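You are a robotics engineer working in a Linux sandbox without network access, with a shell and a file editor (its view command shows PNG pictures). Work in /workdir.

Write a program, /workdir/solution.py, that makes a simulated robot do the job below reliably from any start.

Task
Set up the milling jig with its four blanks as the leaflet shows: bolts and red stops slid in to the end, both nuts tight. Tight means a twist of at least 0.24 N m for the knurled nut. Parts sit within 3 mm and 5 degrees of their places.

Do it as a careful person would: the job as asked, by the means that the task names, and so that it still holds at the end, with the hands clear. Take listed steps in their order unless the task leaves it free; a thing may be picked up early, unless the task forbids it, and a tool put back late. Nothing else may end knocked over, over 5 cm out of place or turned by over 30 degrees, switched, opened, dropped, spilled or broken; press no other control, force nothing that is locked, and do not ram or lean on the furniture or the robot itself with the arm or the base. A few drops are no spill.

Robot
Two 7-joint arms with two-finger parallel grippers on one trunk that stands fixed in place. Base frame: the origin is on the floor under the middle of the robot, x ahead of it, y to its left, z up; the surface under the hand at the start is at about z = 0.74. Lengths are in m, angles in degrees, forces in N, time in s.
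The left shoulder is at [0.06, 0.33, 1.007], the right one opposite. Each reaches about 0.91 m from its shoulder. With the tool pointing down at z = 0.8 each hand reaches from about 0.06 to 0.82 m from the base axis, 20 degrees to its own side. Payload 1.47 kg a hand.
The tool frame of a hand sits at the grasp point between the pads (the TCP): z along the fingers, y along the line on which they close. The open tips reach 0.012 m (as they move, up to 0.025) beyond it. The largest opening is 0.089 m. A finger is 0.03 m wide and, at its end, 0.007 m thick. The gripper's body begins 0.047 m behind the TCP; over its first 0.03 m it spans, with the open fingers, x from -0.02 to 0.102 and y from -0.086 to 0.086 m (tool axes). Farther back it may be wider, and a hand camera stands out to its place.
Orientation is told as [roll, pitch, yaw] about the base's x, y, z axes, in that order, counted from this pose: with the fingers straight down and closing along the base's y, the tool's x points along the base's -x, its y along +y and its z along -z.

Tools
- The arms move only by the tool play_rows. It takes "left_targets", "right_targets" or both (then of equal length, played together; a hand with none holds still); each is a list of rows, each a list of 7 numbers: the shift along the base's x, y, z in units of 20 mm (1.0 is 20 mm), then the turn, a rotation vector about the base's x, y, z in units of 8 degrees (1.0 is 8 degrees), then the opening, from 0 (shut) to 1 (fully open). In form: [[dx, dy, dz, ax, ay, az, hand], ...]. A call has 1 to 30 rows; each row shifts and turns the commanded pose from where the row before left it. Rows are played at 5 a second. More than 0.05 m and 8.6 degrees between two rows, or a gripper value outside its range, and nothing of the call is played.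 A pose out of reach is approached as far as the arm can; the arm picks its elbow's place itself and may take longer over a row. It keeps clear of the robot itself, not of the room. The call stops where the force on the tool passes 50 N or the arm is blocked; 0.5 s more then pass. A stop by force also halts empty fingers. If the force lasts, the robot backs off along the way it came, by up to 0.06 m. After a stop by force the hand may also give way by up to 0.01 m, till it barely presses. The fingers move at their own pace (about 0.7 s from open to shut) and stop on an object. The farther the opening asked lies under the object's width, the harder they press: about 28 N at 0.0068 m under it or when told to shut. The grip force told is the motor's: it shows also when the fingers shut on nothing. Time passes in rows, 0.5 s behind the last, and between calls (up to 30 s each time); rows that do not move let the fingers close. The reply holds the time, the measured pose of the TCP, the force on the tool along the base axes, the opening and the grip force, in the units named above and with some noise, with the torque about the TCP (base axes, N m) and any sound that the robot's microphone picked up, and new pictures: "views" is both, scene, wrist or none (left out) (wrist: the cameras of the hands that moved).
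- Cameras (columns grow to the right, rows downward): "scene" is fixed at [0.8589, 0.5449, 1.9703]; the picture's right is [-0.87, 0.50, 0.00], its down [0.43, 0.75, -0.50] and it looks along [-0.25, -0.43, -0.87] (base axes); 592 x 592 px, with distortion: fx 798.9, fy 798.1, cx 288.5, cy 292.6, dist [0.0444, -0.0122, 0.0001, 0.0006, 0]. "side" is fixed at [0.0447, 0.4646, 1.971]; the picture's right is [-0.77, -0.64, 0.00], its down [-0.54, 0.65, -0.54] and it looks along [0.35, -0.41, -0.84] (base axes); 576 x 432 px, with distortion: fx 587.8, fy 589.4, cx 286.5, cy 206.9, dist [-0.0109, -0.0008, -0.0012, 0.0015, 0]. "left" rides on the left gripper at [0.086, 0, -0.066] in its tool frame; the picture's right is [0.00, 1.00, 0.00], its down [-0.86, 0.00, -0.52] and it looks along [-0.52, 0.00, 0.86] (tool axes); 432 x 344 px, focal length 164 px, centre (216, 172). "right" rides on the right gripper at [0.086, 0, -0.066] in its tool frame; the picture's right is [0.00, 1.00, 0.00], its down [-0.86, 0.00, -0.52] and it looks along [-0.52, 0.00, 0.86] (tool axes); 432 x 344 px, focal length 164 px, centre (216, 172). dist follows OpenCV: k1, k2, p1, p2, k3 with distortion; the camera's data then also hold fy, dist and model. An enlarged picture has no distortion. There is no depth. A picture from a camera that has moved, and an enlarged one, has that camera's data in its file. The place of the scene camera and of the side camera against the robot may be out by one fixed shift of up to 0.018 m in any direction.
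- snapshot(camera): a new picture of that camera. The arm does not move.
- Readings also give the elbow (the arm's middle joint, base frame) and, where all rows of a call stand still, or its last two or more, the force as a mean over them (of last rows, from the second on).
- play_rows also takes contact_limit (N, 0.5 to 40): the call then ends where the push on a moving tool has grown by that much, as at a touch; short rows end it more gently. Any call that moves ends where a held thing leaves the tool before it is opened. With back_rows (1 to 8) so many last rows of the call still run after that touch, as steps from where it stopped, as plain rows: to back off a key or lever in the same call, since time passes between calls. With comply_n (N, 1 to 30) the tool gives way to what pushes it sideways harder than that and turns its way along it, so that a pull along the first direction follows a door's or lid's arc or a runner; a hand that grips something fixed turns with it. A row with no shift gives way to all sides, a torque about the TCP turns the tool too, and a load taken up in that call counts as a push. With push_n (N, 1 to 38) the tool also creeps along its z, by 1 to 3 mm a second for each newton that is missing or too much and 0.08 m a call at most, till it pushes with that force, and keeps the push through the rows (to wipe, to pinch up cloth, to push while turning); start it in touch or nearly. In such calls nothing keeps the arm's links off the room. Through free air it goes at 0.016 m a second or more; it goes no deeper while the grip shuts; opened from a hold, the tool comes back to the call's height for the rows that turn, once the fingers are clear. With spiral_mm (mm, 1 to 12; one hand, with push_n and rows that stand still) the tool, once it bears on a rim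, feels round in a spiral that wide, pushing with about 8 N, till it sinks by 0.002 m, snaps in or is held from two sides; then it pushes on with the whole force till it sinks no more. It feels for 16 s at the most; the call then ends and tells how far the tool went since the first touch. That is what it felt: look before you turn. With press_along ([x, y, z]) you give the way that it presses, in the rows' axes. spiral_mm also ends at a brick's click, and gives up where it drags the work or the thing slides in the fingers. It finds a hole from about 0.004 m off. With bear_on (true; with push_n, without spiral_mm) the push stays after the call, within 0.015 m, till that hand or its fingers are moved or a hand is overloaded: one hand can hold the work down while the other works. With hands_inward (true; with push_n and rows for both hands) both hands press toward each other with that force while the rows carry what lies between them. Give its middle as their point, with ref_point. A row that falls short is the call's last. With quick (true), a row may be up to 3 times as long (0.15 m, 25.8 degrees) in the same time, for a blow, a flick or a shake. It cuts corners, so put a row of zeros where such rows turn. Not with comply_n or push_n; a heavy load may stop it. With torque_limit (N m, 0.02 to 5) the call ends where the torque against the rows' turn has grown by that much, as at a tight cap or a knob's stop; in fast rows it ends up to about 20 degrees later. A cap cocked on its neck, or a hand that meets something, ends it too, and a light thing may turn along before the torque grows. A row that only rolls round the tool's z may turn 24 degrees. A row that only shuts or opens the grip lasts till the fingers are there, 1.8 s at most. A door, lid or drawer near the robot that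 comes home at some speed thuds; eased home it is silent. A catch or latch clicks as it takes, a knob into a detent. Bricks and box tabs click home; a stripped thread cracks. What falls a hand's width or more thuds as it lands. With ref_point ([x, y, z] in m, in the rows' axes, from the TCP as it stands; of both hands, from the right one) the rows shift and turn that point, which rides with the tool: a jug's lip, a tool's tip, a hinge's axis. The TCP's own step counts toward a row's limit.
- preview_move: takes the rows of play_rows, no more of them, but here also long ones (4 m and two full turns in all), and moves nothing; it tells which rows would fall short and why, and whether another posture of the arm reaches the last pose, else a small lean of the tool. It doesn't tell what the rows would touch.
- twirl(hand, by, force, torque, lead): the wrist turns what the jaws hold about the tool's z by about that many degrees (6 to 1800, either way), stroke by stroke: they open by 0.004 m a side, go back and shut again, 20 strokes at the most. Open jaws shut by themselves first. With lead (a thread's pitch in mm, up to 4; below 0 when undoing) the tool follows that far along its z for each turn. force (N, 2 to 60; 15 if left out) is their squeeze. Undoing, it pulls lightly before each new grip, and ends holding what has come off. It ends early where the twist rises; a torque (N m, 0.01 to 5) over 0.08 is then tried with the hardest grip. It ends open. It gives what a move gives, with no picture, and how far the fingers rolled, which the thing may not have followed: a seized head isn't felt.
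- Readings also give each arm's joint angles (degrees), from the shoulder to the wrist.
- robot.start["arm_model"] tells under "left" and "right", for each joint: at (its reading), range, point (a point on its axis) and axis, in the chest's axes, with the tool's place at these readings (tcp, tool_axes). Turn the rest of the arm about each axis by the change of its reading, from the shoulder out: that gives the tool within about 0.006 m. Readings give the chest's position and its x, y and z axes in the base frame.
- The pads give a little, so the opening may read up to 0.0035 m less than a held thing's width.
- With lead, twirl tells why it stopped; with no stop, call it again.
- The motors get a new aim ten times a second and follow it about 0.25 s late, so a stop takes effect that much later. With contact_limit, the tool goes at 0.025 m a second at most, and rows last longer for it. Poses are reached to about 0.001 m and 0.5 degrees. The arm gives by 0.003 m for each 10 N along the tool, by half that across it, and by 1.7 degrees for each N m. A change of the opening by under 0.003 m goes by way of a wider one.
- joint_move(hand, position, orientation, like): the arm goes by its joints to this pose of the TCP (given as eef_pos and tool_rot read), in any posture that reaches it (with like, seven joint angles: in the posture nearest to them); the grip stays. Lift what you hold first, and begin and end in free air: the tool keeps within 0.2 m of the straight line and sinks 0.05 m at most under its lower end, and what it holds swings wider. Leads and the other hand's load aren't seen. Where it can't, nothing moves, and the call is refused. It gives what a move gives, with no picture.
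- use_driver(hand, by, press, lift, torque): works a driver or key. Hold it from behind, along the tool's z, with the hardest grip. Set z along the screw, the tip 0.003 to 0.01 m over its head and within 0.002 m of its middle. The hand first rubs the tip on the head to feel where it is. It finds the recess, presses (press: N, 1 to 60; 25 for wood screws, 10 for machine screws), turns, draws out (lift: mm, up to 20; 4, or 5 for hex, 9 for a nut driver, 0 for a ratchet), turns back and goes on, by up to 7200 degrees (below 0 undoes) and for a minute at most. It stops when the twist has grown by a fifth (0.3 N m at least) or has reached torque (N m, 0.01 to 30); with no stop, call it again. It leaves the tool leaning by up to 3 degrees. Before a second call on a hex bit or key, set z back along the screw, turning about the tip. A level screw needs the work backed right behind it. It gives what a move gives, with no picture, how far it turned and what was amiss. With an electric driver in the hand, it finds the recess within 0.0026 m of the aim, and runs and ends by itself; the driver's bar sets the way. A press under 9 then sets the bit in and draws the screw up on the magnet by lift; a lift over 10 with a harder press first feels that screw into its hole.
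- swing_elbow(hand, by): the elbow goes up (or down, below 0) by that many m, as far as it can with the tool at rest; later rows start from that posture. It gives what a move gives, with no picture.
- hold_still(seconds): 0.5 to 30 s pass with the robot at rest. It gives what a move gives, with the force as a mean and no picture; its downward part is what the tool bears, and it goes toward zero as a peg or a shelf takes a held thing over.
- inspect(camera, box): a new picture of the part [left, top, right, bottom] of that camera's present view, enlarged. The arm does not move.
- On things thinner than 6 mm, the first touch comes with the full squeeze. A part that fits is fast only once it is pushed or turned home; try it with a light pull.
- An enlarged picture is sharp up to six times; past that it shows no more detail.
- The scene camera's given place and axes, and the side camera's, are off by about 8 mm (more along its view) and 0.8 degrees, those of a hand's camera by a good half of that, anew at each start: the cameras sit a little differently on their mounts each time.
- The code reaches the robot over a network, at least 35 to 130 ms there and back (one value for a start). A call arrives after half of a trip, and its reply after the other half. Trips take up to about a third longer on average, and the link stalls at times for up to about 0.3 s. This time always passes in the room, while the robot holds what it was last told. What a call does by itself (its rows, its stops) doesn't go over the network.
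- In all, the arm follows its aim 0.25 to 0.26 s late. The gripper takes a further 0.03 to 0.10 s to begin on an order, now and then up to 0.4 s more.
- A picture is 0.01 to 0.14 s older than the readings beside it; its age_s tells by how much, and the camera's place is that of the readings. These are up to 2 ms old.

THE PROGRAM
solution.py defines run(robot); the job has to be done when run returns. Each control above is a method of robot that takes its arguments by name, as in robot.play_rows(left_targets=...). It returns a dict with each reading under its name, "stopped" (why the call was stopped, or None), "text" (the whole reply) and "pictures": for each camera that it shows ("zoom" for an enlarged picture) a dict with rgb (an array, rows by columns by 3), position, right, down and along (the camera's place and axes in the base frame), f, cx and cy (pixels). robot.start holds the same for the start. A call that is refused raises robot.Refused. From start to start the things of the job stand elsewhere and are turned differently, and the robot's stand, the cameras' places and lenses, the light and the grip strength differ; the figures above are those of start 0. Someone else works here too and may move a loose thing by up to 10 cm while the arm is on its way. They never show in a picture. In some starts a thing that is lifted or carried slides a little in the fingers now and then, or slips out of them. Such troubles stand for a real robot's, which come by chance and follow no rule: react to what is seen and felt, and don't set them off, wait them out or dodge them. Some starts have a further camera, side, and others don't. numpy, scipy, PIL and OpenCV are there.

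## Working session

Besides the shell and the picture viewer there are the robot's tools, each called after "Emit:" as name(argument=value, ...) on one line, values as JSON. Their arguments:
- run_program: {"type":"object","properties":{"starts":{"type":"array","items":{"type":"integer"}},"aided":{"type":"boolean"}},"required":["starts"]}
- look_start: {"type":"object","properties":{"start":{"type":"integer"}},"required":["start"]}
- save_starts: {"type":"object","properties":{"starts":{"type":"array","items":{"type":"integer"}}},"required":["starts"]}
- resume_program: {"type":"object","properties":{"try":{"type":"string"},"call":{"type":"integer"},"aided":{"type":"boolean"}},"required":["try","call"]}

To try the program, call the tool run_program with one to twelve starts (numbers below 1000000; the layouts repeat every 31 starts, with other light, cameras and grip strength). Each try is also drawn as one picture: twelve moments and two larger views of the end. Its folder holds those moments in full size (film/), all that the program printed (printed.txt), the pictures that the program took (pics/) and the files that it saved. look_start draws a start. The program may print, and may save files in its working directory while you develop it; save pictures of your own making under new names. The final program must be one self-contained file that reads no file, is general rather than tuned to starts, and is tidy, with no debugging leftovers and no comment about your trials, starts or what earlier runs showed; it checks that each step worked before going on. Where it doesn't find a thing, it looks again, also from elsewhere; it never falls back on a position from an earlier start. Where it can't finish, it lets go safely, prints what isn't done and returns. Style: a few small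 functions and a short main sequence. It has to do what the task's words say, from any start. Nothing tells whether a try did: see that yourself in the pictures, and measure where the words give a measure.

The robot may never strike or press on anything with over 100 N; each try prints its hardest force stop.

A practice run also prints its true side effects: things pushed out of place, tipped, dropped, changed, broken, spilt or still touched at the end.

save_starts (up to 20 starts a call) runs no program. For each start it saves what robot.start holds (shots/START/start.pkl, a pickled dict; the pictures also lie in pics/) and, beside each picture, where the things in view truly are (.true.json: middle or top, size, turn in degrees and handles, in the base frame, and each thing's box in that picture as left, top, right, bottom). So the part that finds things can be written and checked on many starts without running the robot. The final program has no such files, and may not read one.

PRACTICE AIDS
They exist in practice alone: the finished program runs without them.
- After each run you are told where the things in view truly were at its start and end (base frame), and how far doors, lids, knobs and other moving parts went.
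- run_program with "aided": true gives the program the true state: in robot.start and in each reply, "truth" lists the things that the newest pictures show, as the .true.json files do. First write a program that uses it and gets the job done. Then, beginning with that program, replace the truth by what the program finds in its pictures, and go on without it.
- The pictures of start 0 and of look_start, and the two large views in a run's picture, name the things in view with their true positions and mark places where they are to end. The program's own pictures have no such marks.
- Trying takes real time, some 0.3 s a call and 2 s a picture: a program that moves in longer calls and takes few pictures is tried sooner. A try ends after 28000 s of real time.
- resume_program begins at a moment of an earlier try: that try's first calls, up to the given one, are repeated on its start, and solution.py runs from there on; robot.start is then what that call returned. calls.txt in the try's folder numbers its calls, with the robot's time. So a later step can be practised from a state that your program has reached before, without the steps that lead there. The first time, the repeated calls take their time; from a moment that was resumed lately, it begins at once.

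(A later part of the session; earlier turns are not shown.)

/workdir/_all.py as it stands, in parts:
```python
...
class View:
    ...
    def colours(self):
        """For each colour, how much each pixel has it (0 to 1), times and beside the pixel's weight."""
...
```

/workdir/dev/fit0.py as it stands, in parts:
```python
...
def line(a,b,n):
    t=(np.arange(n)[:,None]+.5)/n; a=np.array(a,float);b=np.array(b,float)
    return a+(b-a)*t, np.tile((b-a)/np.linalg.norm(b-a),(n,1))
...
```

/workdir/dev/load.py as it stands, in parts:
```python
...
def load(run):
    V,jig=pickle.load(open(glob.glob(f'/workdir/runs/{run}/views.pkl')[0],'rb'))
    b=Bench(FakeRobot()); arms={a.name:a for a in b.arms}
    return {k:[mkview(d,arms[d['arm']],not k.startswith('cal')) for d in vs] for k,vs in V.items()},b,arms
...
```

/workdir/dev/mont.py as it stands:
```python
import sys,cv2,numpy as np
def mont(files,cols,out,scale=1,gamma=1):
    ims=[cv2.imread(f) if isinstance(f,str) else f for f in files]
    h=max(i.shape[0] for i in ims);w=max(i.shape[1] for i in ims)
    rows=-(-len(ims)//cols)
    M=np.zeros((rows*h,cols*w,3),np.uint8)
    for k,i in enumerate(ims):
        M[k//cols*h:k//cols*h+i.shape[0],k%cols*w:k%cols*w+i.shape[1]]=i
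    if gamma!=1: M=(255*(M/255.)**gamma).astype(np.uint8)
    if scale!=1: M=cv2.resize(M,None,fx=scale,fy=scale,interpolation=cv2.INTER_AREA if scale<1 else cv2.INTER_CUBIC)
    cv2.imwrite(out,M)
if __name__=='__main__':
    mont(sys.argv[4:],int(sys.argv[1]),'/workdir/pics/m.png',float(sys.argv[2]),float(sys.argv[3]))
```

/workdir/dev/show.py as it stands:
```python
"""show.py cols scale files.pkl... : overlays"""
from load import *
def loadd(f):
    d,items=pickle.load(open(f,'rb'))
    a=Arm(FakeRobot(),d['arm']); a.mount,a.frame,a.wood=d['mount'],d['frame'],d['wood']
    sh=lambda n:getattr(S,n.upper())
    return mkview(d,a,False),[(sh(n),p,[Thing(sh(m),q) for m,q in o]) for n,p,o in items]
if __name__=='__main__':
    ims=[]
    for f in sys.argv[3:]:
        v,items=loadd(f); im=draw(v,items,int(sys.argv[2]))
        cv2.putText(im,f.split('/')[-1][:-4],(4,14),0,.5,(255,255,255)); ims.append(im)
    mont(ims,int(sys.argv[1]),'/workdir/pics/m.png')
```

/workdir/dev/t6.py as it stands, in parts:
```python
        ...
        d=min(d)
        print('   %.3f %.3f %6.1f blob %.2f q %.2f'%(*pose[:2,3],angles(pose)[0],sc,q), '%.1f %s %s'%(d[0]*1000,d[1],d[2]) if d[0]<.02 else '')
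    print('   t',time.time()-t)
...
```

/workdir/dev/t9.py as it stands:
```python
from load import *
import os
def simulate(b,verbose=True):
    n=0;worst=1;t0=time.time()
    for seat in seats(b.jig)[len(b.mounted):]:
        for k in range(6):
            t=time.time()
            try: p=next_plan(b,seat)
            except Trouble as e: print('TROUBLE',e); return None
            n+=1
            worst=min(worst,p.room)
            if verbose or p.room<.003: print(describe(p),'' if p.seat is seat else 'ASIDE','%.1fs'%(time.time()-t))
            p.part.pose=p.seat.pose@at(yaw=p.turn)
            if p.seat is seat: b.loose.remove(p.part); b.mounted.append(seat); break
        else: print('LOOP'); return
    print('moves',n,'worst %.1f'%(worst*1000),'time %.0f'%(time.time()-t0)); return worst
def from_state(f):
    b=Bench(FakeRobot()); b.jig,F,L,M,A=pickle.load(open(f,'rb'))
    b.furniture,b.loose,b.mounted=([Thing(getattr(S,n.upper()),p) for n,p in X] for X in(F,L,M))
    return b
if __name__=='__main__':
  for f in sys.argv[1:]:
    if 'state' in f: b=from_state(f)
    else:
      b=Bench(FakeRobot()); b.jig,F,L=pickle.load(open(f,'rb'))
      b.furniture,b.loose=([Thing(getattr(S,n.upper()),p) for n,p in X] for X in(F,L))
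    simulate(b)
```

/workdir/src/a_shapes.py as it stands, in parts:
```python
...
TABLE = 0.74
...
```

Emit:
run_program(starts=[0,2])

```text
start 0: the program ran to its end; ended at 469 s after 267 calls; force stops 0; side effects: fx blank2 is still touched; picture: runs/022_start0/film.png
truly, at the start (base frame, m): bronze liner middle [0.591, 0.219, 0.757], turned -118.0 degrees; flanged blank middle [0.47, 0.26, 0.771], turned -69.0 degrees; bronze liner middle [0.344, 0.134, 0.757], turned -148.0 degrees; flanged blank middle [0.397, 0.038, 0.771], turned 137.0 degrees; bronze liner middle [0.67, 0.214, 0.757], turned 25.0 degrees; flanged blank middle [0.62, -0.025, 0.771], turned 150.0 degrees; bronze liner middle [0.601, 0.317, 0.757], turned -80.0 degrees; flanged blank middle [0.615, 0.091, 0.771], turned 164.0 degrees; slot bolt middle [0.657, -0.232, 0.79], turned -80.0 degrees; slot stop middle [0.548, -0.287, 0.76], turned -109.0 degrees; bridge clamp middle [0.548, -0.394, 0.747], turned -147.0 degrees; thick washer middle [0.628, -0.327, 0.744], turned -70.0 degrees; slot bolt middle [0.741, -0.256, 0.79], turned -51.0 degrees; slot stop middle [0.449, -0.338, 0.76], turned -118.0 degrees; bridge clamp middle [0.628, -0.128, 0.747], turned -38.0 degrees; thick washer middle [0.482, -0.507, 0.744], turned -58.0 degrees
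truly, at the end (base frame, m): bronze liner middle [0.591, 0.219, 0.757], turned -118.0 degrees; flanged blank middle [0.47, 0.26, 0.771], turned -69.0 degrees; bronze liner middle [0.331, 0.141, 0.757], turned 83.0 degrees; flanged blank middle [0.397, 0.038, 0.771], turned 137.0 degrees; bronze liner middle [0.67, 0.214, 0.757], turned 25.0 degrees; flanged blank middle [0.279, -0.014, 0.915], turned -23.0 degrees; bronze liner middle [0.601, 0.317, 0.757], turned -80.0 degrees; flanged blank middle [0.615, 0.091, 0.771], turned 164.0 degrees; slot bolt middle [0.657, -0.232, 0.79], turned -80.0 degrees; slot stop middle [0.29, -0.218, 0.76], turned -70.0 degrees; bridge clamp middle [0.548, -0.394, 0.747], turned -147.0 degrees; thick washer middle [0.628, -0.327, 0.744], turned -70.0 degrees; slot bolt middle [0.369, -0.096, 0.79], turned 119.0 degrees; slot stop middle [0.449, -0.338, 0.76], turned -118.0 degrees; bridge clamp middle [0.628, -0.128, 0.747], turned -38.0 degrees; thick washer middle [0.482, -0.507, 0.744], turned -58.0 degrees
Trouble: a bolt slipped out of the right hand
Trouble: something lies where a blank was to be set down
Trouble: the right arm doesn't get to its place
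Trouble: the right arm doesn't get to its place
Trouble: the right arm doesn't get to its place
Trouble: the right arm doesn't get to its place
Trouble: the right arm doesn't get to its place
Trouble: the right arm doesn't get to its place
Trouble: the right arm doesn't get to its place
Trouble: the right arm doesn't get to its place
Trouble: the right arm doesn't get to its place
FAILED blank the right arm doesn't get to its place
FAILED nut the right arm doesn't get to its place
FAILED clamp the right arm doesn't get to its place
FAILED washer the right arm doesn't get to its place
The right hand is not at home: the right arm doesn't get to its place

start 2: the program ran to its end; ended at 569 s after 316 calls; force stops 0; side effects: none; picture: runs/022_start2/film.png
truly, at the start (base frame, m): bronze liner middle [0.667, 0.107, 0.757], turned -17.0 degrees; flanged blank middle [0.627, 0.306, 0.771], turned -65.0 degrees; bronze liner middle [0.438, 0.278, 0.757], turned -66.0 degrees; flanged blank middle [0.397, 0.457, 0.771], turned 81.0 degrees; bronze liner middle [0.743, 0.422, 0.757], turned -132.0 degrees; flanged blank middle [0.676, 0.63, 0.771], turned -148.0 degrees; bronze liner middle [0.534, 0.594, 0.757], turned -155.0 degrees; flanged blank middle [0.606, 0.46, 0.771], turned -167.0 degrees; slot bolt middle [0.697, -0.113, 0.79], turned -66.0 degrees; slot stop middle [0.592, -0.132, 0.76], turned -103.0 degrees; bridge clamp middle [0.388, -0.038, 0.747], turned -49.0 degrees; thick washer middle [0.695, -0.039, 0.744], turned 68.0 degrees; slot bolt middle [0.677, -0.184, 0.79], turned -95.0 degrees; slot stop middle [0.477, -0.143, 0.76], turned 52.0 degrees; bridge clamp middle [0.362, -0.13, 0.747], turned -2.0 degrees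; thick washer middle [0.52, -0.383, 0.744], turned -179.0 degrees
truly, at the end (base frame, m): bronze liner middle [0.667, 0.107, 0.757], turned -17.0 degrees; flanged blank middle [0.627, 0.306, 0.771], turned -65.0 degrees; bronze liner middle [0.438, 0.278, 0.757], turned -66.0 degrees; flanged blank middle [0.392, 0.466, 0.764], turned -164.0 degrees; bronze liner middle [0.743, 0.422, 0.757], turned -132.0 degrees; flanged blank middle [0.676, 0.63, 0.771], turned -148.0 degrees; bronze liner middle [0.515, 0.614, 0.757], turned -43.0 degrees; flanged blank middle [0.606, 0.46, 0.771], turned -167.0 degrees; slot bolt middle [0.697, -0.113, 0.79], turned -66.0 degrees; slot stop middle [0.592, -0.132, 0.76], turned -103.0 degrees; bridge clamp middle [0.361, -0.025, 0.747], turned 62.0 degrees; thick washer middle [0.695, -0.039, 0.744], turned 68.0 degrees; slot bolt middle [0.421, 0.1, 0.79], turned 61.0 degrees; slot stop middle [0.38, -0.301, 0.76], turned -71.0 degrees; bridge clamp middle [0.362, -0.13, 0.747], turned -2.0 degrees; thick washer middle [0.509, -0.44, 0.744], turned -172.0 degrees
Trouble: the way to a pin is not as planned
Trouble: the way to a pin is not as planned
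Trouble: the way to a pin is not as planned
Trouble: the way to a pin is not as planned
Trouble: the way to a pin is not as planned
Trouble: no righting
Trouble: no righting
Trouble: no righting
Trouble: no righting
Trouble: no righting
FAILED liner no righting
Trouble: no righting
Trouble: no righting
Trouble: no righting
Trouble: no righting
Trouble: no righting
FAILED blank no righting
Trouble: no righting
Trouble: no righting
Trouble: no righting
Trouble: no righting
Trouble: no righting
FAILED nut no righting
Trouble: no righting
Trouble: no righting
Trouble: no righting
Trouble: no righting
Trouble: no righting
FAILED clamp no righting
Trouble: no righting
Trouble: no righting
Trouble: no righting
Trouble: no righting
Trouble: no righting
FAILED washer no righting
```

```bash
cd /workdir && python dev/brief.py 022 | cut -c1-260
```

```text
== 022_start0
  33    !! calibrated left [-1.1546  0.3441  0.095 ] [-3.9848  2.0227  0.17  ] [0.0483 0.1216 0.1072] [538.5706 -49.4056 740.7466] [ 0.0724 -0.136  -0.0662] [0.917 0.9168 0.9131]
  68    !! calibrated right [ 0.773  -0.7462  0.1591] [1.5218 1.6025 3.4072] [ 0.1556  0.0541 -0.2453] [540.9474 -50.6935 740.6584] [ 0.1937 -0.0295  0.0353] [0.9379 0.9148 0.9102]
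  73    !! leaflet [0.7212 0.042 ] [ 2.8164 30.      0.    ] 0.7045
  73    !! missing []
  73    !! TROUBLE === TEST bolt
 |m 0.3,0.0 1d q0.76
 122    !! recognise bolt [ 0.7254 -0.2812  0.7496] 96 83.15 [0.2632 0.4354 0.4003]
      
 142    !! recognise bolt [ 0.7248 -0.2818  0.7474] 93 -3.154 [0.02963 0.3403 0.5151]
      
 142    !! recognise bolt [ 0.6535 -0.2332  0.7895] 0 12 [0.5315 0.02412 0.03494]
      
 142    !! found bolt [ 0.7275 -0.2325] 93
      
 142 bolt   r r7.0 L60 w10 s6 ASIDE 93 0 33 |m 0.9,0.6 0d q0.46
 167    !! . play_rows {'right_targets': 24} [ 715.9 -286.1  913.1] [-95.5  60.1  -0.2] F [ 0.  -0.9  0.3] M [0.03 0.01 0.02] o 0.0001 j [  -1   51  -22   68   74   92 -121] stopped in row 7 (right hand): the held thing left the tool; the co
      
 167    !! TROUBLE a bolt slipped out of the right hand
      
 170    !! recognise bolt [ 0.7317 -0.2856  0.7895] 0 73.4 [0.5026 0.3937 0.3818]
      
 170    !! found bolt [ 0.7317 -0.2856] 0
      
 170    !! TROUBLE === OK bolt
      
 170    !! TROUBLE === TEST stop
       |m -0.1,0.2 -0d q0.69
 201    !! recognise stop [ 0.5313 -0.3619  0.748 ] 98 -96.93 [0.483 0.4127 0.5926 0.3936 0.3884 0.3891]
      
 201    !! recognise stop [ 0.521  -0.3665  0.7526] 145 84.67 [0.3704 0.2732 0.2403 0.3551 0.2977 0.3897]
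      
 201    !! found stop [ 0.5118 -0.3595] 98
      
 201 stop   r r1.7 L8 w40 s3 ASIDE 98 98 8 |m -0.4,-0.3 -0d q0.64 |h 0.5,-0.2,0.0 2,0,-0 q0.56/0.48/0.41 set 0.3,-0.0,0.5
 243 stop   r r7.0 L60 w16 s7 ASIDE 98 0 38
 248    !! | right hand out of reach, approached as far as the arm can: row 19 (row 19: joint 2, 4 at its end (1 is at the shoulder); short by 0.001 m and 6.0 degrees)
       |m 0.6,0.1 -0d q0.61 |h -1.4,-0.1,0.0 2,-0,-0 q0.71/0.63/0.55 set 0.0,0.5,0.4
 276    !! TROUBLE === OK stop
      
 276    !! TROUBLE === TEST pin
       |m 0.5,-0.2 0d q0.77
 294    !! . play_rows {'right_targets': 22} [ 393.2 -190.3  935.9] [-159.3    0.9   -0.4] F [ 0.3 -0.7  0.2] M [ 0.01  0.   -0.01] o 0 j [ 25 -19  -2 141   0  57   2] stopped in row 7 (right hand): the held thing left the tool; the commande
      
 294    !! TROUBLE in topple a pin slipped out of the right hand
      
 296    !! recognise pin [ 0.3926 -0.1898  0.7645] 0 0 [0.7993 0.3534]
      
 296    !! found pin [ 0.3926 -0.1898] 0
      
 296    !! TROUBLE === OK pin
      
 296    !! TROUBLE === TEST liner
       |m -0.2,0.2 0d q0.85
 315    !! | right hand out of reach, approached as far as the arm can: row 1 (row 1: the arm would meet the other arm; short by 0.018 m and 0.0 degrees)
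      
 317    !! | right hand out of reach, approached as far as the arm can: row 2 (row 2: the arm would meet the other arm; short by 0.046 m and 0.0 degrees)
      
 317    !! | right hand out of reach, approached as far as the arm can: row 1 (row 1: the arm would meet the other arm; short by 0.015 m and 0.0 degrees)
      
 317    !! TROUBLE in topple the right arm doesn't get to its place
       |h -0.7,-0.1,-0.0 -0,0,-0 q0.77/0.71/0.65 set 0.3,-0.2,-0.1
 330    !! TROUBLE === OK liner
      
 330    !! TROUBLE === TEST blank
      
 338    !! recognise bolt [ 0.7272 -0.2836  0.7474] 93 -0.1289 [0.2867 0.3856 0.527]
      
 338    !! recognise bolt [ 0.6543 -0.22    0.7895] 0 160.4 [0.4046 0.09812 0.1618]
      
 338    !! moved bolt [ 0.7317 -0.2856] [ 0.7273 -0.2341] 93
       |m -0.1,0.2 0d q0.74
 364    !! recognise blank [ 0.6469 -0.0227  0.7634] 76 117.7 [0.1165 0.582 0.1133]
      
 364    !! recognise blank [0.576  0.0572 0.7634] 76 84.17 [0.2733 0.2842 0.2801]
      
 364    !! found blank [ 0.6607 -0.0489] 76
      
 364 bolt   r r7.0 L60 w10 s6 ASIDE 93 0 33 |m 1.3,-0.2 0d q0.49 |h -1.0,-0.0,0.7 5,-0,-0 q0.58/0.59/0.49 set 0.1,0.8,-0.5
 400 blank  r r7.0 L0 w58 s8 ASIDE 76 0 76 |m -0.4,-0.4 -0d q0.70 |h 1.3,-0.4,0.0 -0,-0,0 q0.74/0.70/0.63
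 423    !! | right hand out of reach, approached as far as the arm can: row 1 (row 1: the arm would meet the robot's body; short by 0.01 m and 0.0 degrees)
      
 426    !! | right hand out of reach, approached as far as the arm can: row 10 (row 10: the arm would meet the robot's body; short by 0.004 m and 0.0 degrees)
       set 0.6,-0.8,13.0
 426    !! TROUBLE something lies where a blank was to be set down
      
 428    !! | right hand out of reach, approached as far as the arm can: row 8 (row 8: the arm would meet the other arm; short by 0.035 m and 0.0 degrees)
      
 429    !! | right hand out of reach, approached as far as the arm can: row 1 (row 1: the arm would meet the other arm; short by 0.045 m and 0.0 degrees)
      
 429    !! | right hand out of reach, approached as far as the arm can: row 1 (row 1: the arm would meet the other arm; short by 0.043 m and 0.0 degrees)
      
 430    !! | right hand out of reach, approached as far as the arm can: row 1 (row 1: the arm would meet the other arm; short by 0.043 m and 0.0 degrees)
      
 430    !! TROUBLE the right arm doesn't get to its place
      
 431    !! | right hand out of reach, approached as far as the arm can: row 1 (row 1: the arm would meet the other arm; short by 0.042 m and 0.0 degrees)
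      
 432    !! | right hand out of reach, approached as far as the arm can: row 1 (row 1: the arm would meet the other arm; short by 0.042 m and 0.0 degrees)
      
 432    !! | right hand out of reach, approached as far as the arm can: row 1 (row 1: the arm would meet the other arm; short by 0.044 m and 0.0 degrees)
      
 433    !! | right hand out of reach, approached as far as the arm can: row 1 (row 1: the arm would meet the other arm; short by 0.045 m and 0.0 degrees)
      
 433    !! TROUBLE the right arm doesn't get to its place
      
 434    !! | right hand out of reach, approached as far as the arm can: row 1 (row 1: the arm would meet the other arm; short by 0.043 m and 0.0 degrees)
      
 435    !! | right hand out of reach, approached as far as the arm can: row 1 (row 1: the arm would meet the other arm; short by 0.043 m and 0.0 degrees)
      
 435    !! | right hand out of reach, approached as far as the arm can: row 1 (row 1: the arm would meet the other arm; short by 0.043 m and 0.0 degrees)
      
 436    !! | right hand out of reach, approached as far as the arm can: row 1 (row 1: the arm would meet the other arm; short by 0.043 m and 0.0 degrees)
      
 436    !! TROUBLE the right arm doesn't get to its place
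      
 437    !! | right hand out of reach, approached as far as the arm can: row 1 (row 1: the arm would meet the other arm; short by 0.044 m and 0.0 degrees)
      
 438    !! | right hand out of reach, approached as far as the arm can: row 1 (row 1: the arm would meet the other arm; short by 0.045 m and 0.0 degrees)
      
 438    !! | right hand out of reach, approached as far as the arm can: row 1 (row 1: the arm would meet the other arm; short by 0.042 m and 0.0 degrees)
      
 439    !! | right hand out of reach, approached as far as the arm can: row 1 (row 1: the arm would meet the other arm; short by 0.046 m and 0.0 degrees)
      
 439    !! TROUBLE the right arm doesn't get to its place
      
 440    !! | right hand out of reach, approached as far as the arm can: row 1 (row 1: the arm would meet the other arm; short by 0.045 m and 0.0 degrees)
      
 441    !! | right hand out of reach, approached as far as the arm can: row 1 (row 1: the arm would meet the other arm; short by 0.044 m and 0.0 degrees)
      
 442    !! | right hand out of reach, approached as far as the arm can: row 1 (row 1: the arm would meet the other arm; short by 0.043 m and 0.0 degrees)
      
 442    !! | right hand out of reach, approached as far as the arm can: row 1 (row 1: the arm would meet the other arm; short by 0.044 m and 0.0 degrees)
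      
 442    !! TROUBLE the right arm doesn't get to its place
      
 443    !! | right hand out of reach, approached as far as the arm can: row 1 (row 1: the arm would meet the other arm; short by 0.045 m and 0.0 degrees)
      
 444    !! | right hand out of reach, approached as far as the arm can: row 1 (row 1: the arm would meet the other arm; short by 0.043 m and 0.0 degrees)
      
 445    !! | right hand out of reach, approached as far as the arm can: row 1 (row 1: the arm would meet the other arm; short by 0.044 m and 0.0 degrees)
      
 445    !! | right hand out of reach, approached as far as the arm can: row 1 (row 1: the arm would meet the other arm; short by 0.044 m and 0.0 degrees)
      
 445    !! TROUBLE the right arm doesn't get to its place
      
 446    !! | right hand out of reach, approached as far as the arm can: row 1 (row 1: the arm would meet the other arm; short by 0.043 m and 0.0 degrees)
      
 447    !! | right hand out of reach, approached as far as the arm can: row 1 (row 1: the arm would meet the other arm; short by 0.042 m and 0.0 degrees)
      
 448    !! | right hand out of reach, approached as far as the arm can: row 1 (row 1: the arm would meet the other arm; short by 0.044 m and 0.0 degrees)
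      
 448    !! | right hand out of reach, approached as far as the arm can: row 1 (row 1: the arm would meet the other arm; short by 0.044 m and 0.0 degrees)
      
 448    !! TROUBLE the right arm doesn't get to its place
      
 449    !! | right hand out of reach, approached as far as the arm can: row 1 (row 1: the arm would meet the other arm; short by 0.043 m and 0.0 degrees)
      
 450    !! | right hand out of reach, approached as far as the arm can: row 1 (row 1: the arm would meet the other arm; short by 0.043 m and 0.0 degrees)
      
 451    !! | right hand out of reach, approached as far as the arm can: row 1 (row 1: the arm would meet the other arm; short by 0.043 m and 0.0 degrees)
      
 452    !! | right hand out of reach, approached as far as the arm can: row 1 (row 1: the arm would meet the other arm; short by 0.043 m and 0.0 degrees)
      
 452    !! TROUBLE the right arm doesn't get to its place
      
 452    !! | right hand out of reach, approached as far as the arm can: row 1 (row 1: the arm would meet the other arm; short by 0.045 m and 0.0 degrees)
      
 453    !! | right hand out of reach, approached as far as the arm can: row 1 (row 1: the arm would meet the other arm; short by 0.043 m and 0.0 degrees)
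      
 454    !! | right hand out of reach, approached as far as the arm can: row 1 (row 1: the arm would meet the other arm; short by 0.042 m and 0.0 degrees)
      
 454    !! | right hand out of reach, approached as far as the arm can: row 1 (row 1: the arm would meet the other arm; short by 0.044 m and 0.0 degrees)
      
 454    !! TROUBLE the right arm doesn't get to its place
      
 454    !! TROUBLE === FAILED blank the right arm doesn't get to its place
      
 454    !! TROUBLE === TEST nut
      
 455    !! | right hand out of reach, approached as far as the arm can: row 1 (row 1: the arm would meet the other arm; short by 0.025 m and 0.0 degrees)
      
 455    !! TROUBLE in topple the right arm refused: it found no way there; nothing moved
      
 456    !! | right hand out of reach, approached as far as the arm can: row 1 (row 1: the arm would meet the other arm; short by 0.042 m and 0.0 degrees)
      
 457    !! | right hand out of reach, approached as far as the arm can: row 1 (row 1: the arm would meet the other arm; short by 0.043 m and 0.0 degrees)
      
 458    !! | right hand out of reach, approached as far as the arm can: row 1 (row 1: the arm would meet the other arm; short by 0.042 m and 0.0 degrees)
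      
 458    !! | right hand out of reach, approached as far as the arm can: row 1 (row 1: the arm would meet the other arm; short by 0.043 m and 0.0 degrees)
      
 458    !! TROUBLE === FAILED nut the right arm doesn't get to its place
      
 458    !! TROUBLE === TEST clamp
      
 459    !! | right hand out of reach, approached as far as the arm can: row 1 (row 1: the arm would meet the other arm; short by 0.025 m and 0.0 degrees)
      
 459    !! TROUBLE in topple the right arm refused: it found no way there; nothing moved
      
 460    !! | right hand out of reach, approached as far as the arm can: row 1 (row 1: the arm would meet the other arm; short by 0.044 m and 0.0 degrees)
      
 461    !! | right hand out of reach, approached as far as the arm can: row 1 (row 1: the arm would meet the other arm; short by 0.044 m and 0.0 degrees)
      
 462    !! | right hand out of reach, approached as far as the arm can: row 1 (row 1: the arm would meet the other arm; short by 0.044 m and 0.0 degrees)
      
 462    !! | right hand out of reach, approached as far as the arm can: row 1 (row 1: the arm would meet the other arm; short by 0.044 m and 0.0 degrees)
      
 462    !! TROUBLE === FAILED clamp the right arm doesn't get to its place
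      
 462    !! TROUBLE === TEST washer
      
 463    !! | right hand out of reach, approached as far as the arm can: row 1 (row 1: the arm would meet the other arm; short by 0.026 m and 0.0 degrees)
      
 463    !! TROUBLE in topple the right arm refused: it found no way there; nothing moved
      
 464    !! | right hand out of reach, approached as far as the arm can: row 1 (row 1: the arm would meet the other arm; short by 0.042 m and 0.0 degrees)
      
 465    !! | right hand out of reach, approached as far as the arm can: row 1 (row 1: the arm would meet the other arm; short by 0.044 m and 0.0 degrees)
      
 466    !! | right hand out of reach, approached as far as the arm can: row 1 (row 1: the arm would meet the other arm; short by 0.043 m and 0.0 degrees)
      
 466    !! | right hand out of reach, approached as far as the arm can: row 1 (row 1: the arm would meet the other arm; short by 0.041 m and 0.0 degrees)
      
 466    !! TROUBLE === FAILED washer the right arm doesn't get to its place
      
 467    !! | right hand out of reach, approached as far as the arm can: row 1 (row 1: the arm would meet the other arm; short by 0.045 m and 0.0 degrees)
      
 468    !! | right hand out of reach, approached as far as the arm can: row 1 (row 1: the arm would meet the other arm; short by 0.044 m and 0.0 degrees)
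      
 469    !! | right hand out of reach, approached as far as the arm can: row 1 (row 1: the arm would meet the other arm; short by 0.043 m and 0.0 degrees)
      
 469    !! | right hand out of reach, approached as far as the arm can: row 1 (row 1: the arm would meet the other arm; short by 0.043 m and 0.0 degrees)
      
end   469  737  108 
== 022_start2
  34    !! calibrated left [ 1.4084 -0.8452  0.2409] [-5.412   1.2432 -4.191 ] [ 0.0867  0.3711 -0.093 ] [590.9782  99.2512 742.0595] [-0.1    -0.0925  0.0055] [0.9101 0.8983 0.9038]
  70    !! calibrated right [-0.866   1.2513 -0.1329] [  1.6966  -0.6634 -10.7892] [-0.0013  0.3034 -0.0338] [589.0521 101.3769 740.0299] [-0.0219 -0.1925 -0.0523] [0.9328 0.8986 0.8953]
  74    !! leaflet [0.7836 0.088 ] [-10.3264  30.       0.    ] 0.6783
  74    !! missing []
  74    !! TROUBLE === TEST bolt
 |m -0.1,0.0 0d q0.77
 124    !! recognise bolt [0.4265 0.0917 0.7496] 96 -146.2 [0.2512 0.3361 0.3273]
      
 132    !! recognise bolt [0.4037 0.1309 0.7496] 96 -57.04 [0.2678 0.6602 0.4188]
      
 132    !! found bolt [0.4305 0.0895] 96
      
 132 bolt   r r7.0 L30 w10 s3 ASIDE 96 0 66 |m -1.2,1.6 0d q0.60 |h 1.0,0.3,-0.0 2,-0,-0 q0.60/0.58/0.52 set 0.7,0.2,2.0
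 168    !! TROUBLE === OK bolt
      
 168    !! TROUBLE === TEST stop
       |m 0.4,-0.5 -0d q0.66
 194    !! recognise stop [ 0.4958 -0.1346  0.748 ] 98 20.43 [0.4434 0.4424 0.5785 0.5078 0.3749 0.5003]
      
 194    !! found stop [ 0.5026 -0.153 ] 98
      
 194 stop   l r7.0 L0 w16 s4 ASIDE 98 98 0 |m 0.2,0.8 0d q0.65 |h -0.0,-0.2,0.0 -1,0,0 q0.63/0.60/0.54 set 0.3,-0.8,-0.2
 233 stop   r r7.0 L60 w16 s7 ASIDE 98 0 38 |m 0.2,-2.4 -0d q0.60 |h -1.7,0.2,-0.0 2,-0,0 q0.67/0.62/0.54 set -0.1,-0.1,0.1
 269    !! TROUBLE === OK stop
      
 269    !! TROUBLE === TEST pin
       |m -0.2,0.0 0d q0.79
 293    !! recognise pin [ 0.5842 -0.3969  0.7479] 90 -87.03 [0.2062 0.5876]
      
 293    !! found pin [ 0.5829 -0.3724] 90
      
 293 pin    r r7.0 L30 w16 s1 ASIDE 90 0 60 |m -1.1,-49.0 0d q0.75
 303    !! TROUBLE the way to a pin is not as planned
      
 305 pin    r r7.0 L60 w16 s7 ASIDE 90 0 30 |m 2.2,47.1 0d q0.74
 311    !! TROUBLE the way to a pin is not as planned
      
 313 pin    r r7.0 L30 w16 s1 ASIDE 90 0 60 |m -2.2,-46.9 -0d q0.76
 319    !! TROUBLE the way to a pin is not as planned
      
 321 pin    r r7.0 L60 w16 s7 ASIDE 90 0 30 |m 2.3,46.6 0d q0.73
 327    !! TROUBLE the way to a pin is not as planned
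      
 329 pin    r r7.0 L30 w16 s1 ASIDE 90 0 60 |m -2.0,-46.8 -0d q0.74
 334    !! TROUBLE the way to a pin is not as planned
      
 336 pin    r r7.0 L60 w16 s7 ASIDE 90 0 30 |m -0.5,-3.1 -0d q0.74 |h -2.2,0.0,-0.7 0,-0,0 q0.45/0.54/0.42 set 0.2,-0.0,-0.8
 360    !! TROUBLE === OK pin
      
 360    !! TROUBLE === TEST liner
       |m -0.0,0.1 0d q0.82
 391    !! | left hand out of reach, approached as far as the arm can: row 3 (row 3: joint 5, 7 at its end (1 is at the shoulder); short by 0.003 m and 3.0 degrees)
      
 391    !! recognise liner [0.8302 0.6542 0.7619] 90 108.1 [0.1832 0.5764]
      
 391    !! recognise liner [0.794  0.5504 0.7565] 0 0 [0.2241 0.2158]
      
 391    !! found liner [0.8353 0.6385] 90
      
 391    !! TROUBLE no righting
      
 397    !! TROUBLE no righting
      
 399    !! TROUBLE no righting
      
 400    !! TROUBLE no righting
      
 402    !! TROUBLE no righting
      
 402    !! TROUBLE === FAILED liner no righting
      
 402    !! TROUBLE === TEST blank
      
 406    !! | left hand out of reach, approached as far as the arm can: row 12 (row 12: the arm would meet the robot's body; short by 0.006 m and 5.0 degrees)
       |m 0.2,-0.2 0d q0.80
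 433    !! recognise blank [0.3909 0.4661 0.7634] 76 -63.53 [0.1407 0.6507 0.1142]
      
 433    !! recognise blank [0.1318 0.2843 0.7634] 76 125.3 [0.07824 0.4341 0.1165]
      
 433    !! found blank [0.3777 0.4926] 76
      
 433    !! TROUBLE no righting
      
 442    !! TROUBLE no righting
      
 444    !! TROUBLE no righting
      
 446    !! TROUBLE no righting
      
 447    !! TROUBLE no righting
      
 447    !! TROUBLE === FAILED blank no righting
      
 447    !! TROUBLE === TEST nut
       |m 0.6,-0.3 0d q0.68
 481    !! recognise nut [ 0.4434 -0.2544  0.7497] 0 0 [0.755 0.5186 0.223 0.4425]
      
 481    !! found nut [ 0.4434 -0.2544] 0
      
 481    !! TROUBLE no righting
      
 487    !! TROUBLE no righting
      
 489    !! TROUBLE no righting
      
 490    !! TROUBLE no righting
      
 492    !! TROUBLE no righting
      
 492    !! TROUBLE === FAILED nut no righting
      
 492    !! TROUBLE === TEST clamp
       |m 0.8,-0.2 -0d q0.88
 531    !! recognise clamp [ 0.358  -0.0252  0.747 ] 0 62.43 [0.8683 0.498]
      
 531    !! found clamp [ 0.358  -0.0252] 0
      
 531    !! TROUBLE no righting
      
 537    !! TROUBLE no righting
      
 539    !! TROUBLE no righting
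      
 540    !! TROUBLE no righting
      
 542    !! TROUBLE no righting
      
 542    !! TROUBLE === FAILED clamp no righting
      
 542    !! TROUBLE === TEST washer
       |m 6.6,5.5 0d q0.02
 551    !! TROUBLE in topple a washer is no longer where it was
      
 553    !! recognise washer [ 0.5061 -0.4398  0.7438] 0 0 [0.8009 0.2599]
      
 553    !! found washer [ 0.5061 -0.4398] 0
      
 553    !! TROUBLE no righting
      
 558    !! TROUBLE no righting
      
 560    !! TROUBLE no righting
      
 561    !! TROUBLE no righting
      
 563    !! TROUBLE no righting
      
 563    !! TROUBLE === FAILED washer no righting
      
end   569  840  120 
```

```bash
cd /workdir/dev && python show.py 4 1 $(ls ../runs/022_start0/*recognise_bolt.pkl) $(ls ../runs/022_start2/*recognise_{bolt,liner,blank,stop}.pkl) $(ls ../runs/022_start0/*recognise_stop.pkl)
```

```text
(no output)
```

View /workdir/pics/m.png

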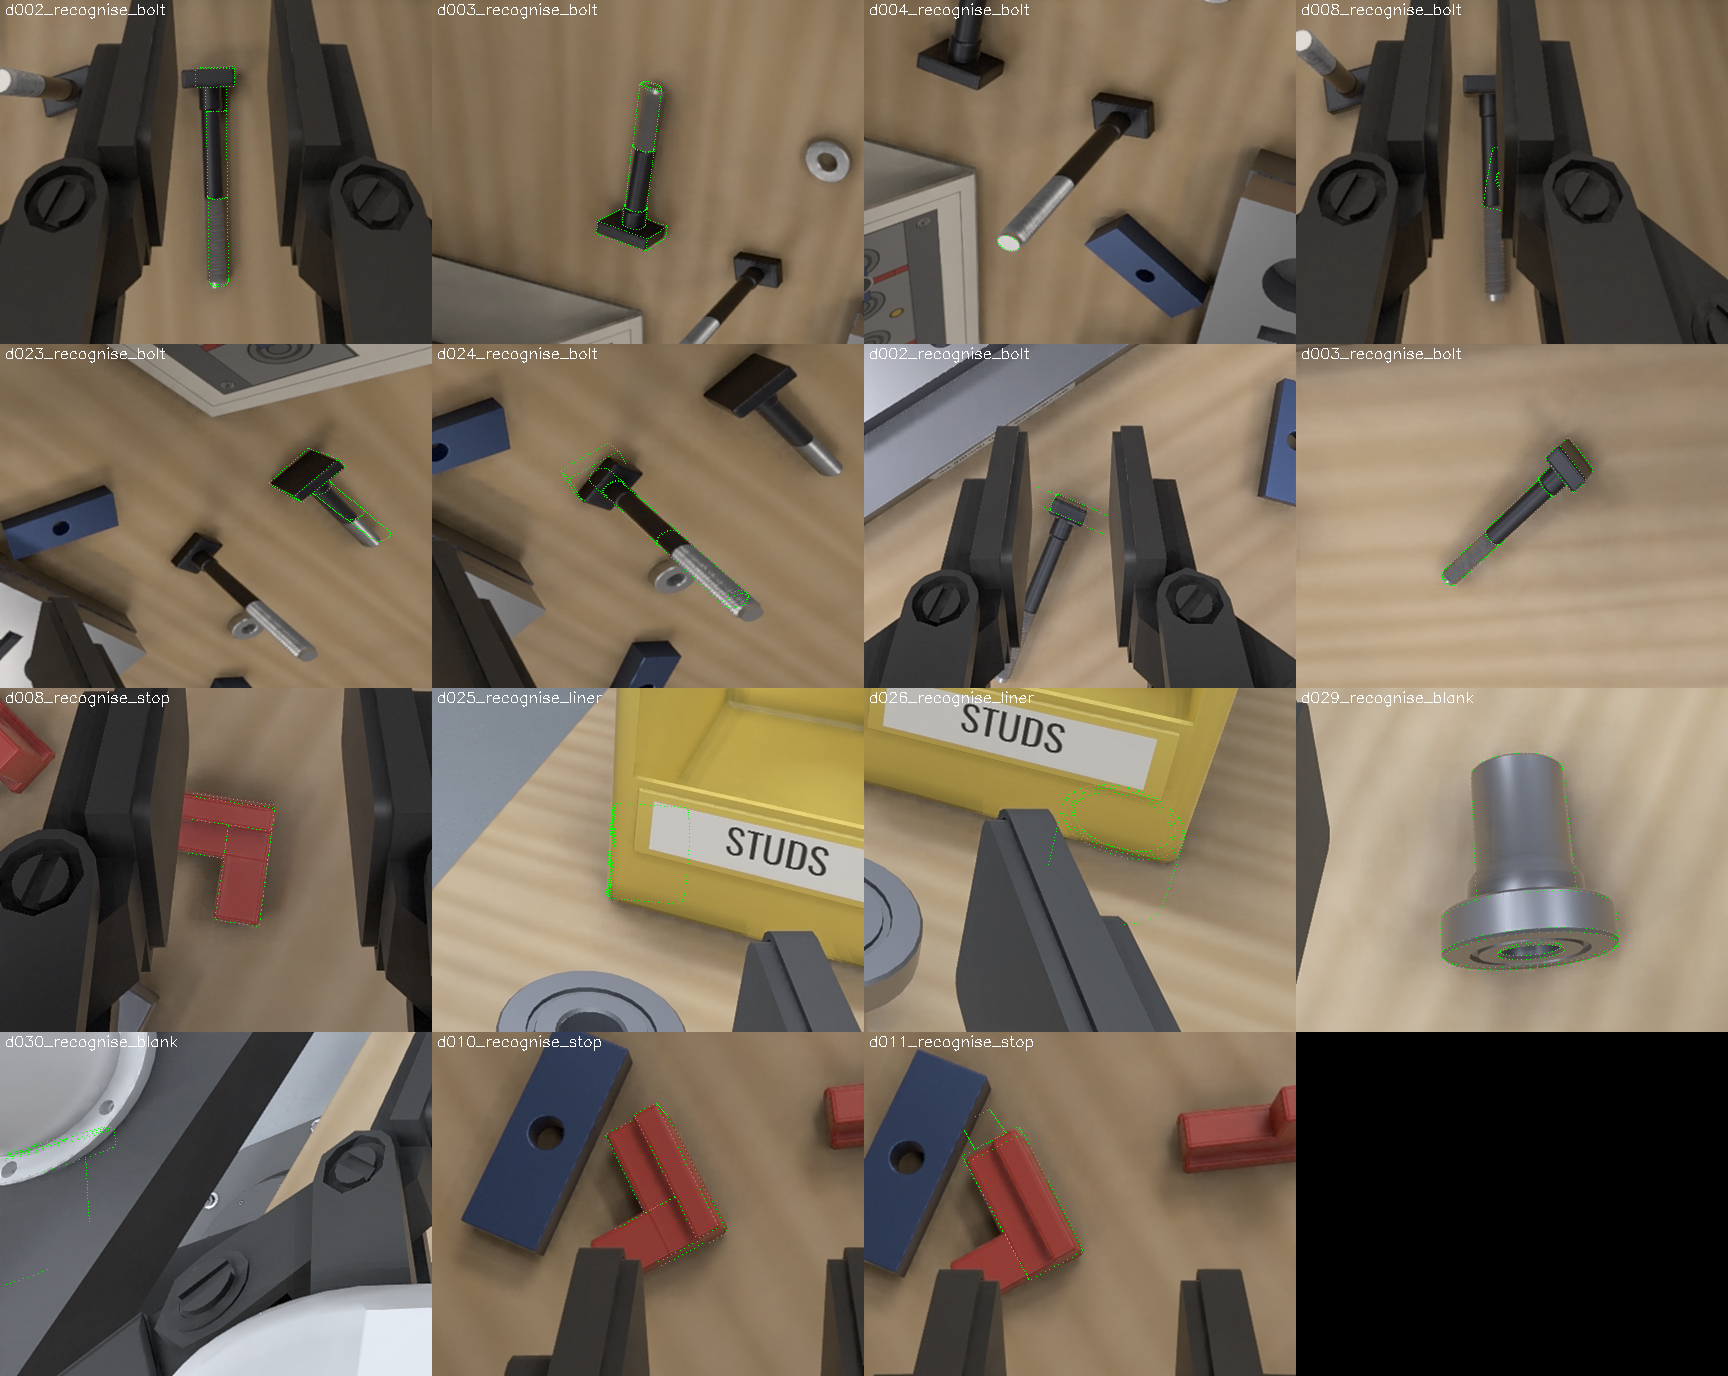

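```bash
cd /workdir && head -c 2500 runs/021_start5/printed.txt; echo; tail -30 runs/021_start5/solution.py; grep -h "held thing left" runs/019*/log.txt runs/020*/log.txt runs/022*/log.txt | sed -E 's/.*\{(.*)\} (\[[^]]*\]).*stopped in (row [0-9]+).*/\1 \2 \3/'
```

```text
27 1.9411277770996094 {'stopped': None, 'text': "right hand would fall short: row 23, 24, 25, 26, 27 (row 23: the arm would meet the robot's body; short by 0.005 m and 0.0 degrees; another posture of the arm reaches the last pose)", 'right hand would fall short': "row 23, 24, 25, 26, 27 (row 23: the arm would meet the robot's body; short by 0.005 m and 0.0 degrees; another posture of the arm reaches the last pose)", 'pictures': {}}
27 0.8385944366455078 {'stopped': None, 'text': 'right hand would fall short: row 24, 25, 26, 27 (row 24: joint 2, 4 at its end (1 is at the shoulder); short by 0.01 m and 0.0 degrees; another posture of the arm reaches the last pose)', 'right hand would fall short': 'row 24, 25, 26, 27 (row 24: joint 2, 4 at its end (1 is at the shoulder); short by 0.01 m and 0.0 degrees; another posture of the arm reaches the last pose)', 'pictures': {}}
15 0.5609703063964844 {'stopped': None, 'text': 'right hand would fall short: row 6, 7, 8, 9, 10, 11, 12, 13, 14, 15 (row 6: joint 4 at its end (1 is at the shoulder); short by 0.006 m and 2.0 degrees; no clear posture reaches the last pose from here; it does with the tool turned by [-6.0, 1.0, -14.0] degrees about the base axes)', 'right hand would fall short': 'row 6, 7, 8, 9, 10, 11, 12, 13, 14, 15 (row 6: joint 4 at its end (1 is at the shoulder); short by 0.006 m and 2.0 degrees; no clear posture reaches the last pose from here; it does with the tool turned by [-6.0, 1.0, -14.0] degrees about the base axes)', 'pictures': {}}

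    b.furniture, b.loose, b.mounted = ([Thing(globals()[n.upper()], p) for n, p in X] for X in (F, L, M))
    for a, x in zip(b.arms, A): a.mount, a.frame, a.wood, a.asked, a.bias = x
    b.arm = max(b.arms, key=lambda a: apart(a.pose, a.home))
    return True
_survey, _seats, SKIP = survey, seats, [0]
def survey(bench):
    if load_state(bench): SKIP[0] = len(bench.mounted)
    else: _survey(bench)
def seats(jig):
    return _seats(jig)[SKIP[0]:LIMIT]

def run(robot):
    import time
    bench = Bench(robot); left, right = bench.arms
    left.move(left.home); right.move(tool_at(0.42,-0.2,0.93,190))
    arm=right; first=0
    def long_rows(poses):
        rows=np.array(arm.rows(*poses)); k=int(np.ceil(len(rows)/30))
        return rows
    for x,y in ((0.3,-0.3),(0.4,-0.15),(0.42,0.1),(0.6,-0.35),(0.75,-0.3)):
      for lean in (-25,65):
        out=[]
        for w in range(15,360,30):
            T=tool_at(x,y,0.775,w+arm.bearing(at(x,y)),lean)
            rows=arm.rows(raised(T,0.15),T)
            t=time.time()
            r=robot.preview_move(right_targets=rows[:30])
            txt=r['text']
            if first<3 and (first==0 or 'short' in txt): print(len(rows),time.time()-t,{k:v for k,v in r.items()}); first+=1
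            log2(x,y,lean,w,len(rows),{k:v for k,v in r.items() if k!='text'},txt)
'right_targets': 18 [ 351.  -494.2  919.2] row 8
'left_targets': 14 [664.6 253.5 929.6] row 9
'left_targets': 16 [571.1 289.4 951.8] row 10
'right_targets': 15 [403.7  70.9 930.3] row 9
'right_targets': 15 [366.9  94.3 929.9] row 8
'left_targets': 14 [657.7  36.3 952.7] row 10
'left_targets': 13 [668.   -2.5 952.6] row 8
'left_targets': 18 [435.2 350.4 949.2] row 8
'left_targets': 16 [470.5  19.8 931.4] row 16
'left_targets': 16 [554.2 231.8 930.6] row 10
'right_targets': 21 [ 429.5 -410.7  914.6] row 8
'right_targets': 15 [ 489.  -238.3  917.9] row 10
'right_targets': 24 [ 715.9 -286.1  913.1] row 7
'right_targets': 22 [ 393.2 -190.3  935.9] row 7
```

```bash
cd /workdir/dev && cat > t19.py <<'EOF'
"""top-down mosaic"""
from load import *
from t9 import from_state
ims=[]
for run in sys.argv[1:]:
    V,b,arms=load(run)
    raw,jig=pickle.load(open(f'/workdir/runs/{run}/views.pkl','rb'))
    for n in arms: arms[n].mount,arms[n].frame=raw[n][0]['mount'],raw[n][0]['frame']
    tot=0; C=.004
    for v in V['left']+V['right']:
        cam=v.pose; plane=np.c_[[0,-C,0],[-C,0,0],np.r_[1.1,.95,TABLE]-cam[:3,3]]
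        lens=np.array([[v.f,0,v.centre[0]],[0,v.f,v.centre[1]],[0,0,1]])
        w=v.colours['red'][...,1:]+1e-3*(v.colours['red'][...,1:]>0)
        tot=tot+cv2.warpPerspective(np.dstack([v.rgb*w,w]).astype(np.float32),lens@cam[:3,:3].T@plane,(475,275),flags=cv2.INTER_LINEAR|cv2.WARP_INVERSE_MAP)
    im=(255*(tot[...,2::-1]/(tot[...,3:]+1e-6)/255).clip(0,1)**.7).astype(np.uint8).copy()
    for x in (.2,.3): cv2.line(im,(0,int((1.1-x)/C)),(475,int((1.1-x)/C)),(0,255,0))
    cv2.putText(im,run+' %.3f %.3f'%tuple(jig[:2,3]),(4,14),0,.5,(255,255,255)); ims.append(im)
mont(ims,3,'/workdir/pics/m.png')
EOF
python t19.py 020_start0 020_start2 020_start5 020_start7 020_start8 020_start9 020_start10 020_start11 020_start12 020_start13 020_start14 020_start15
```

```text
(no output)
```

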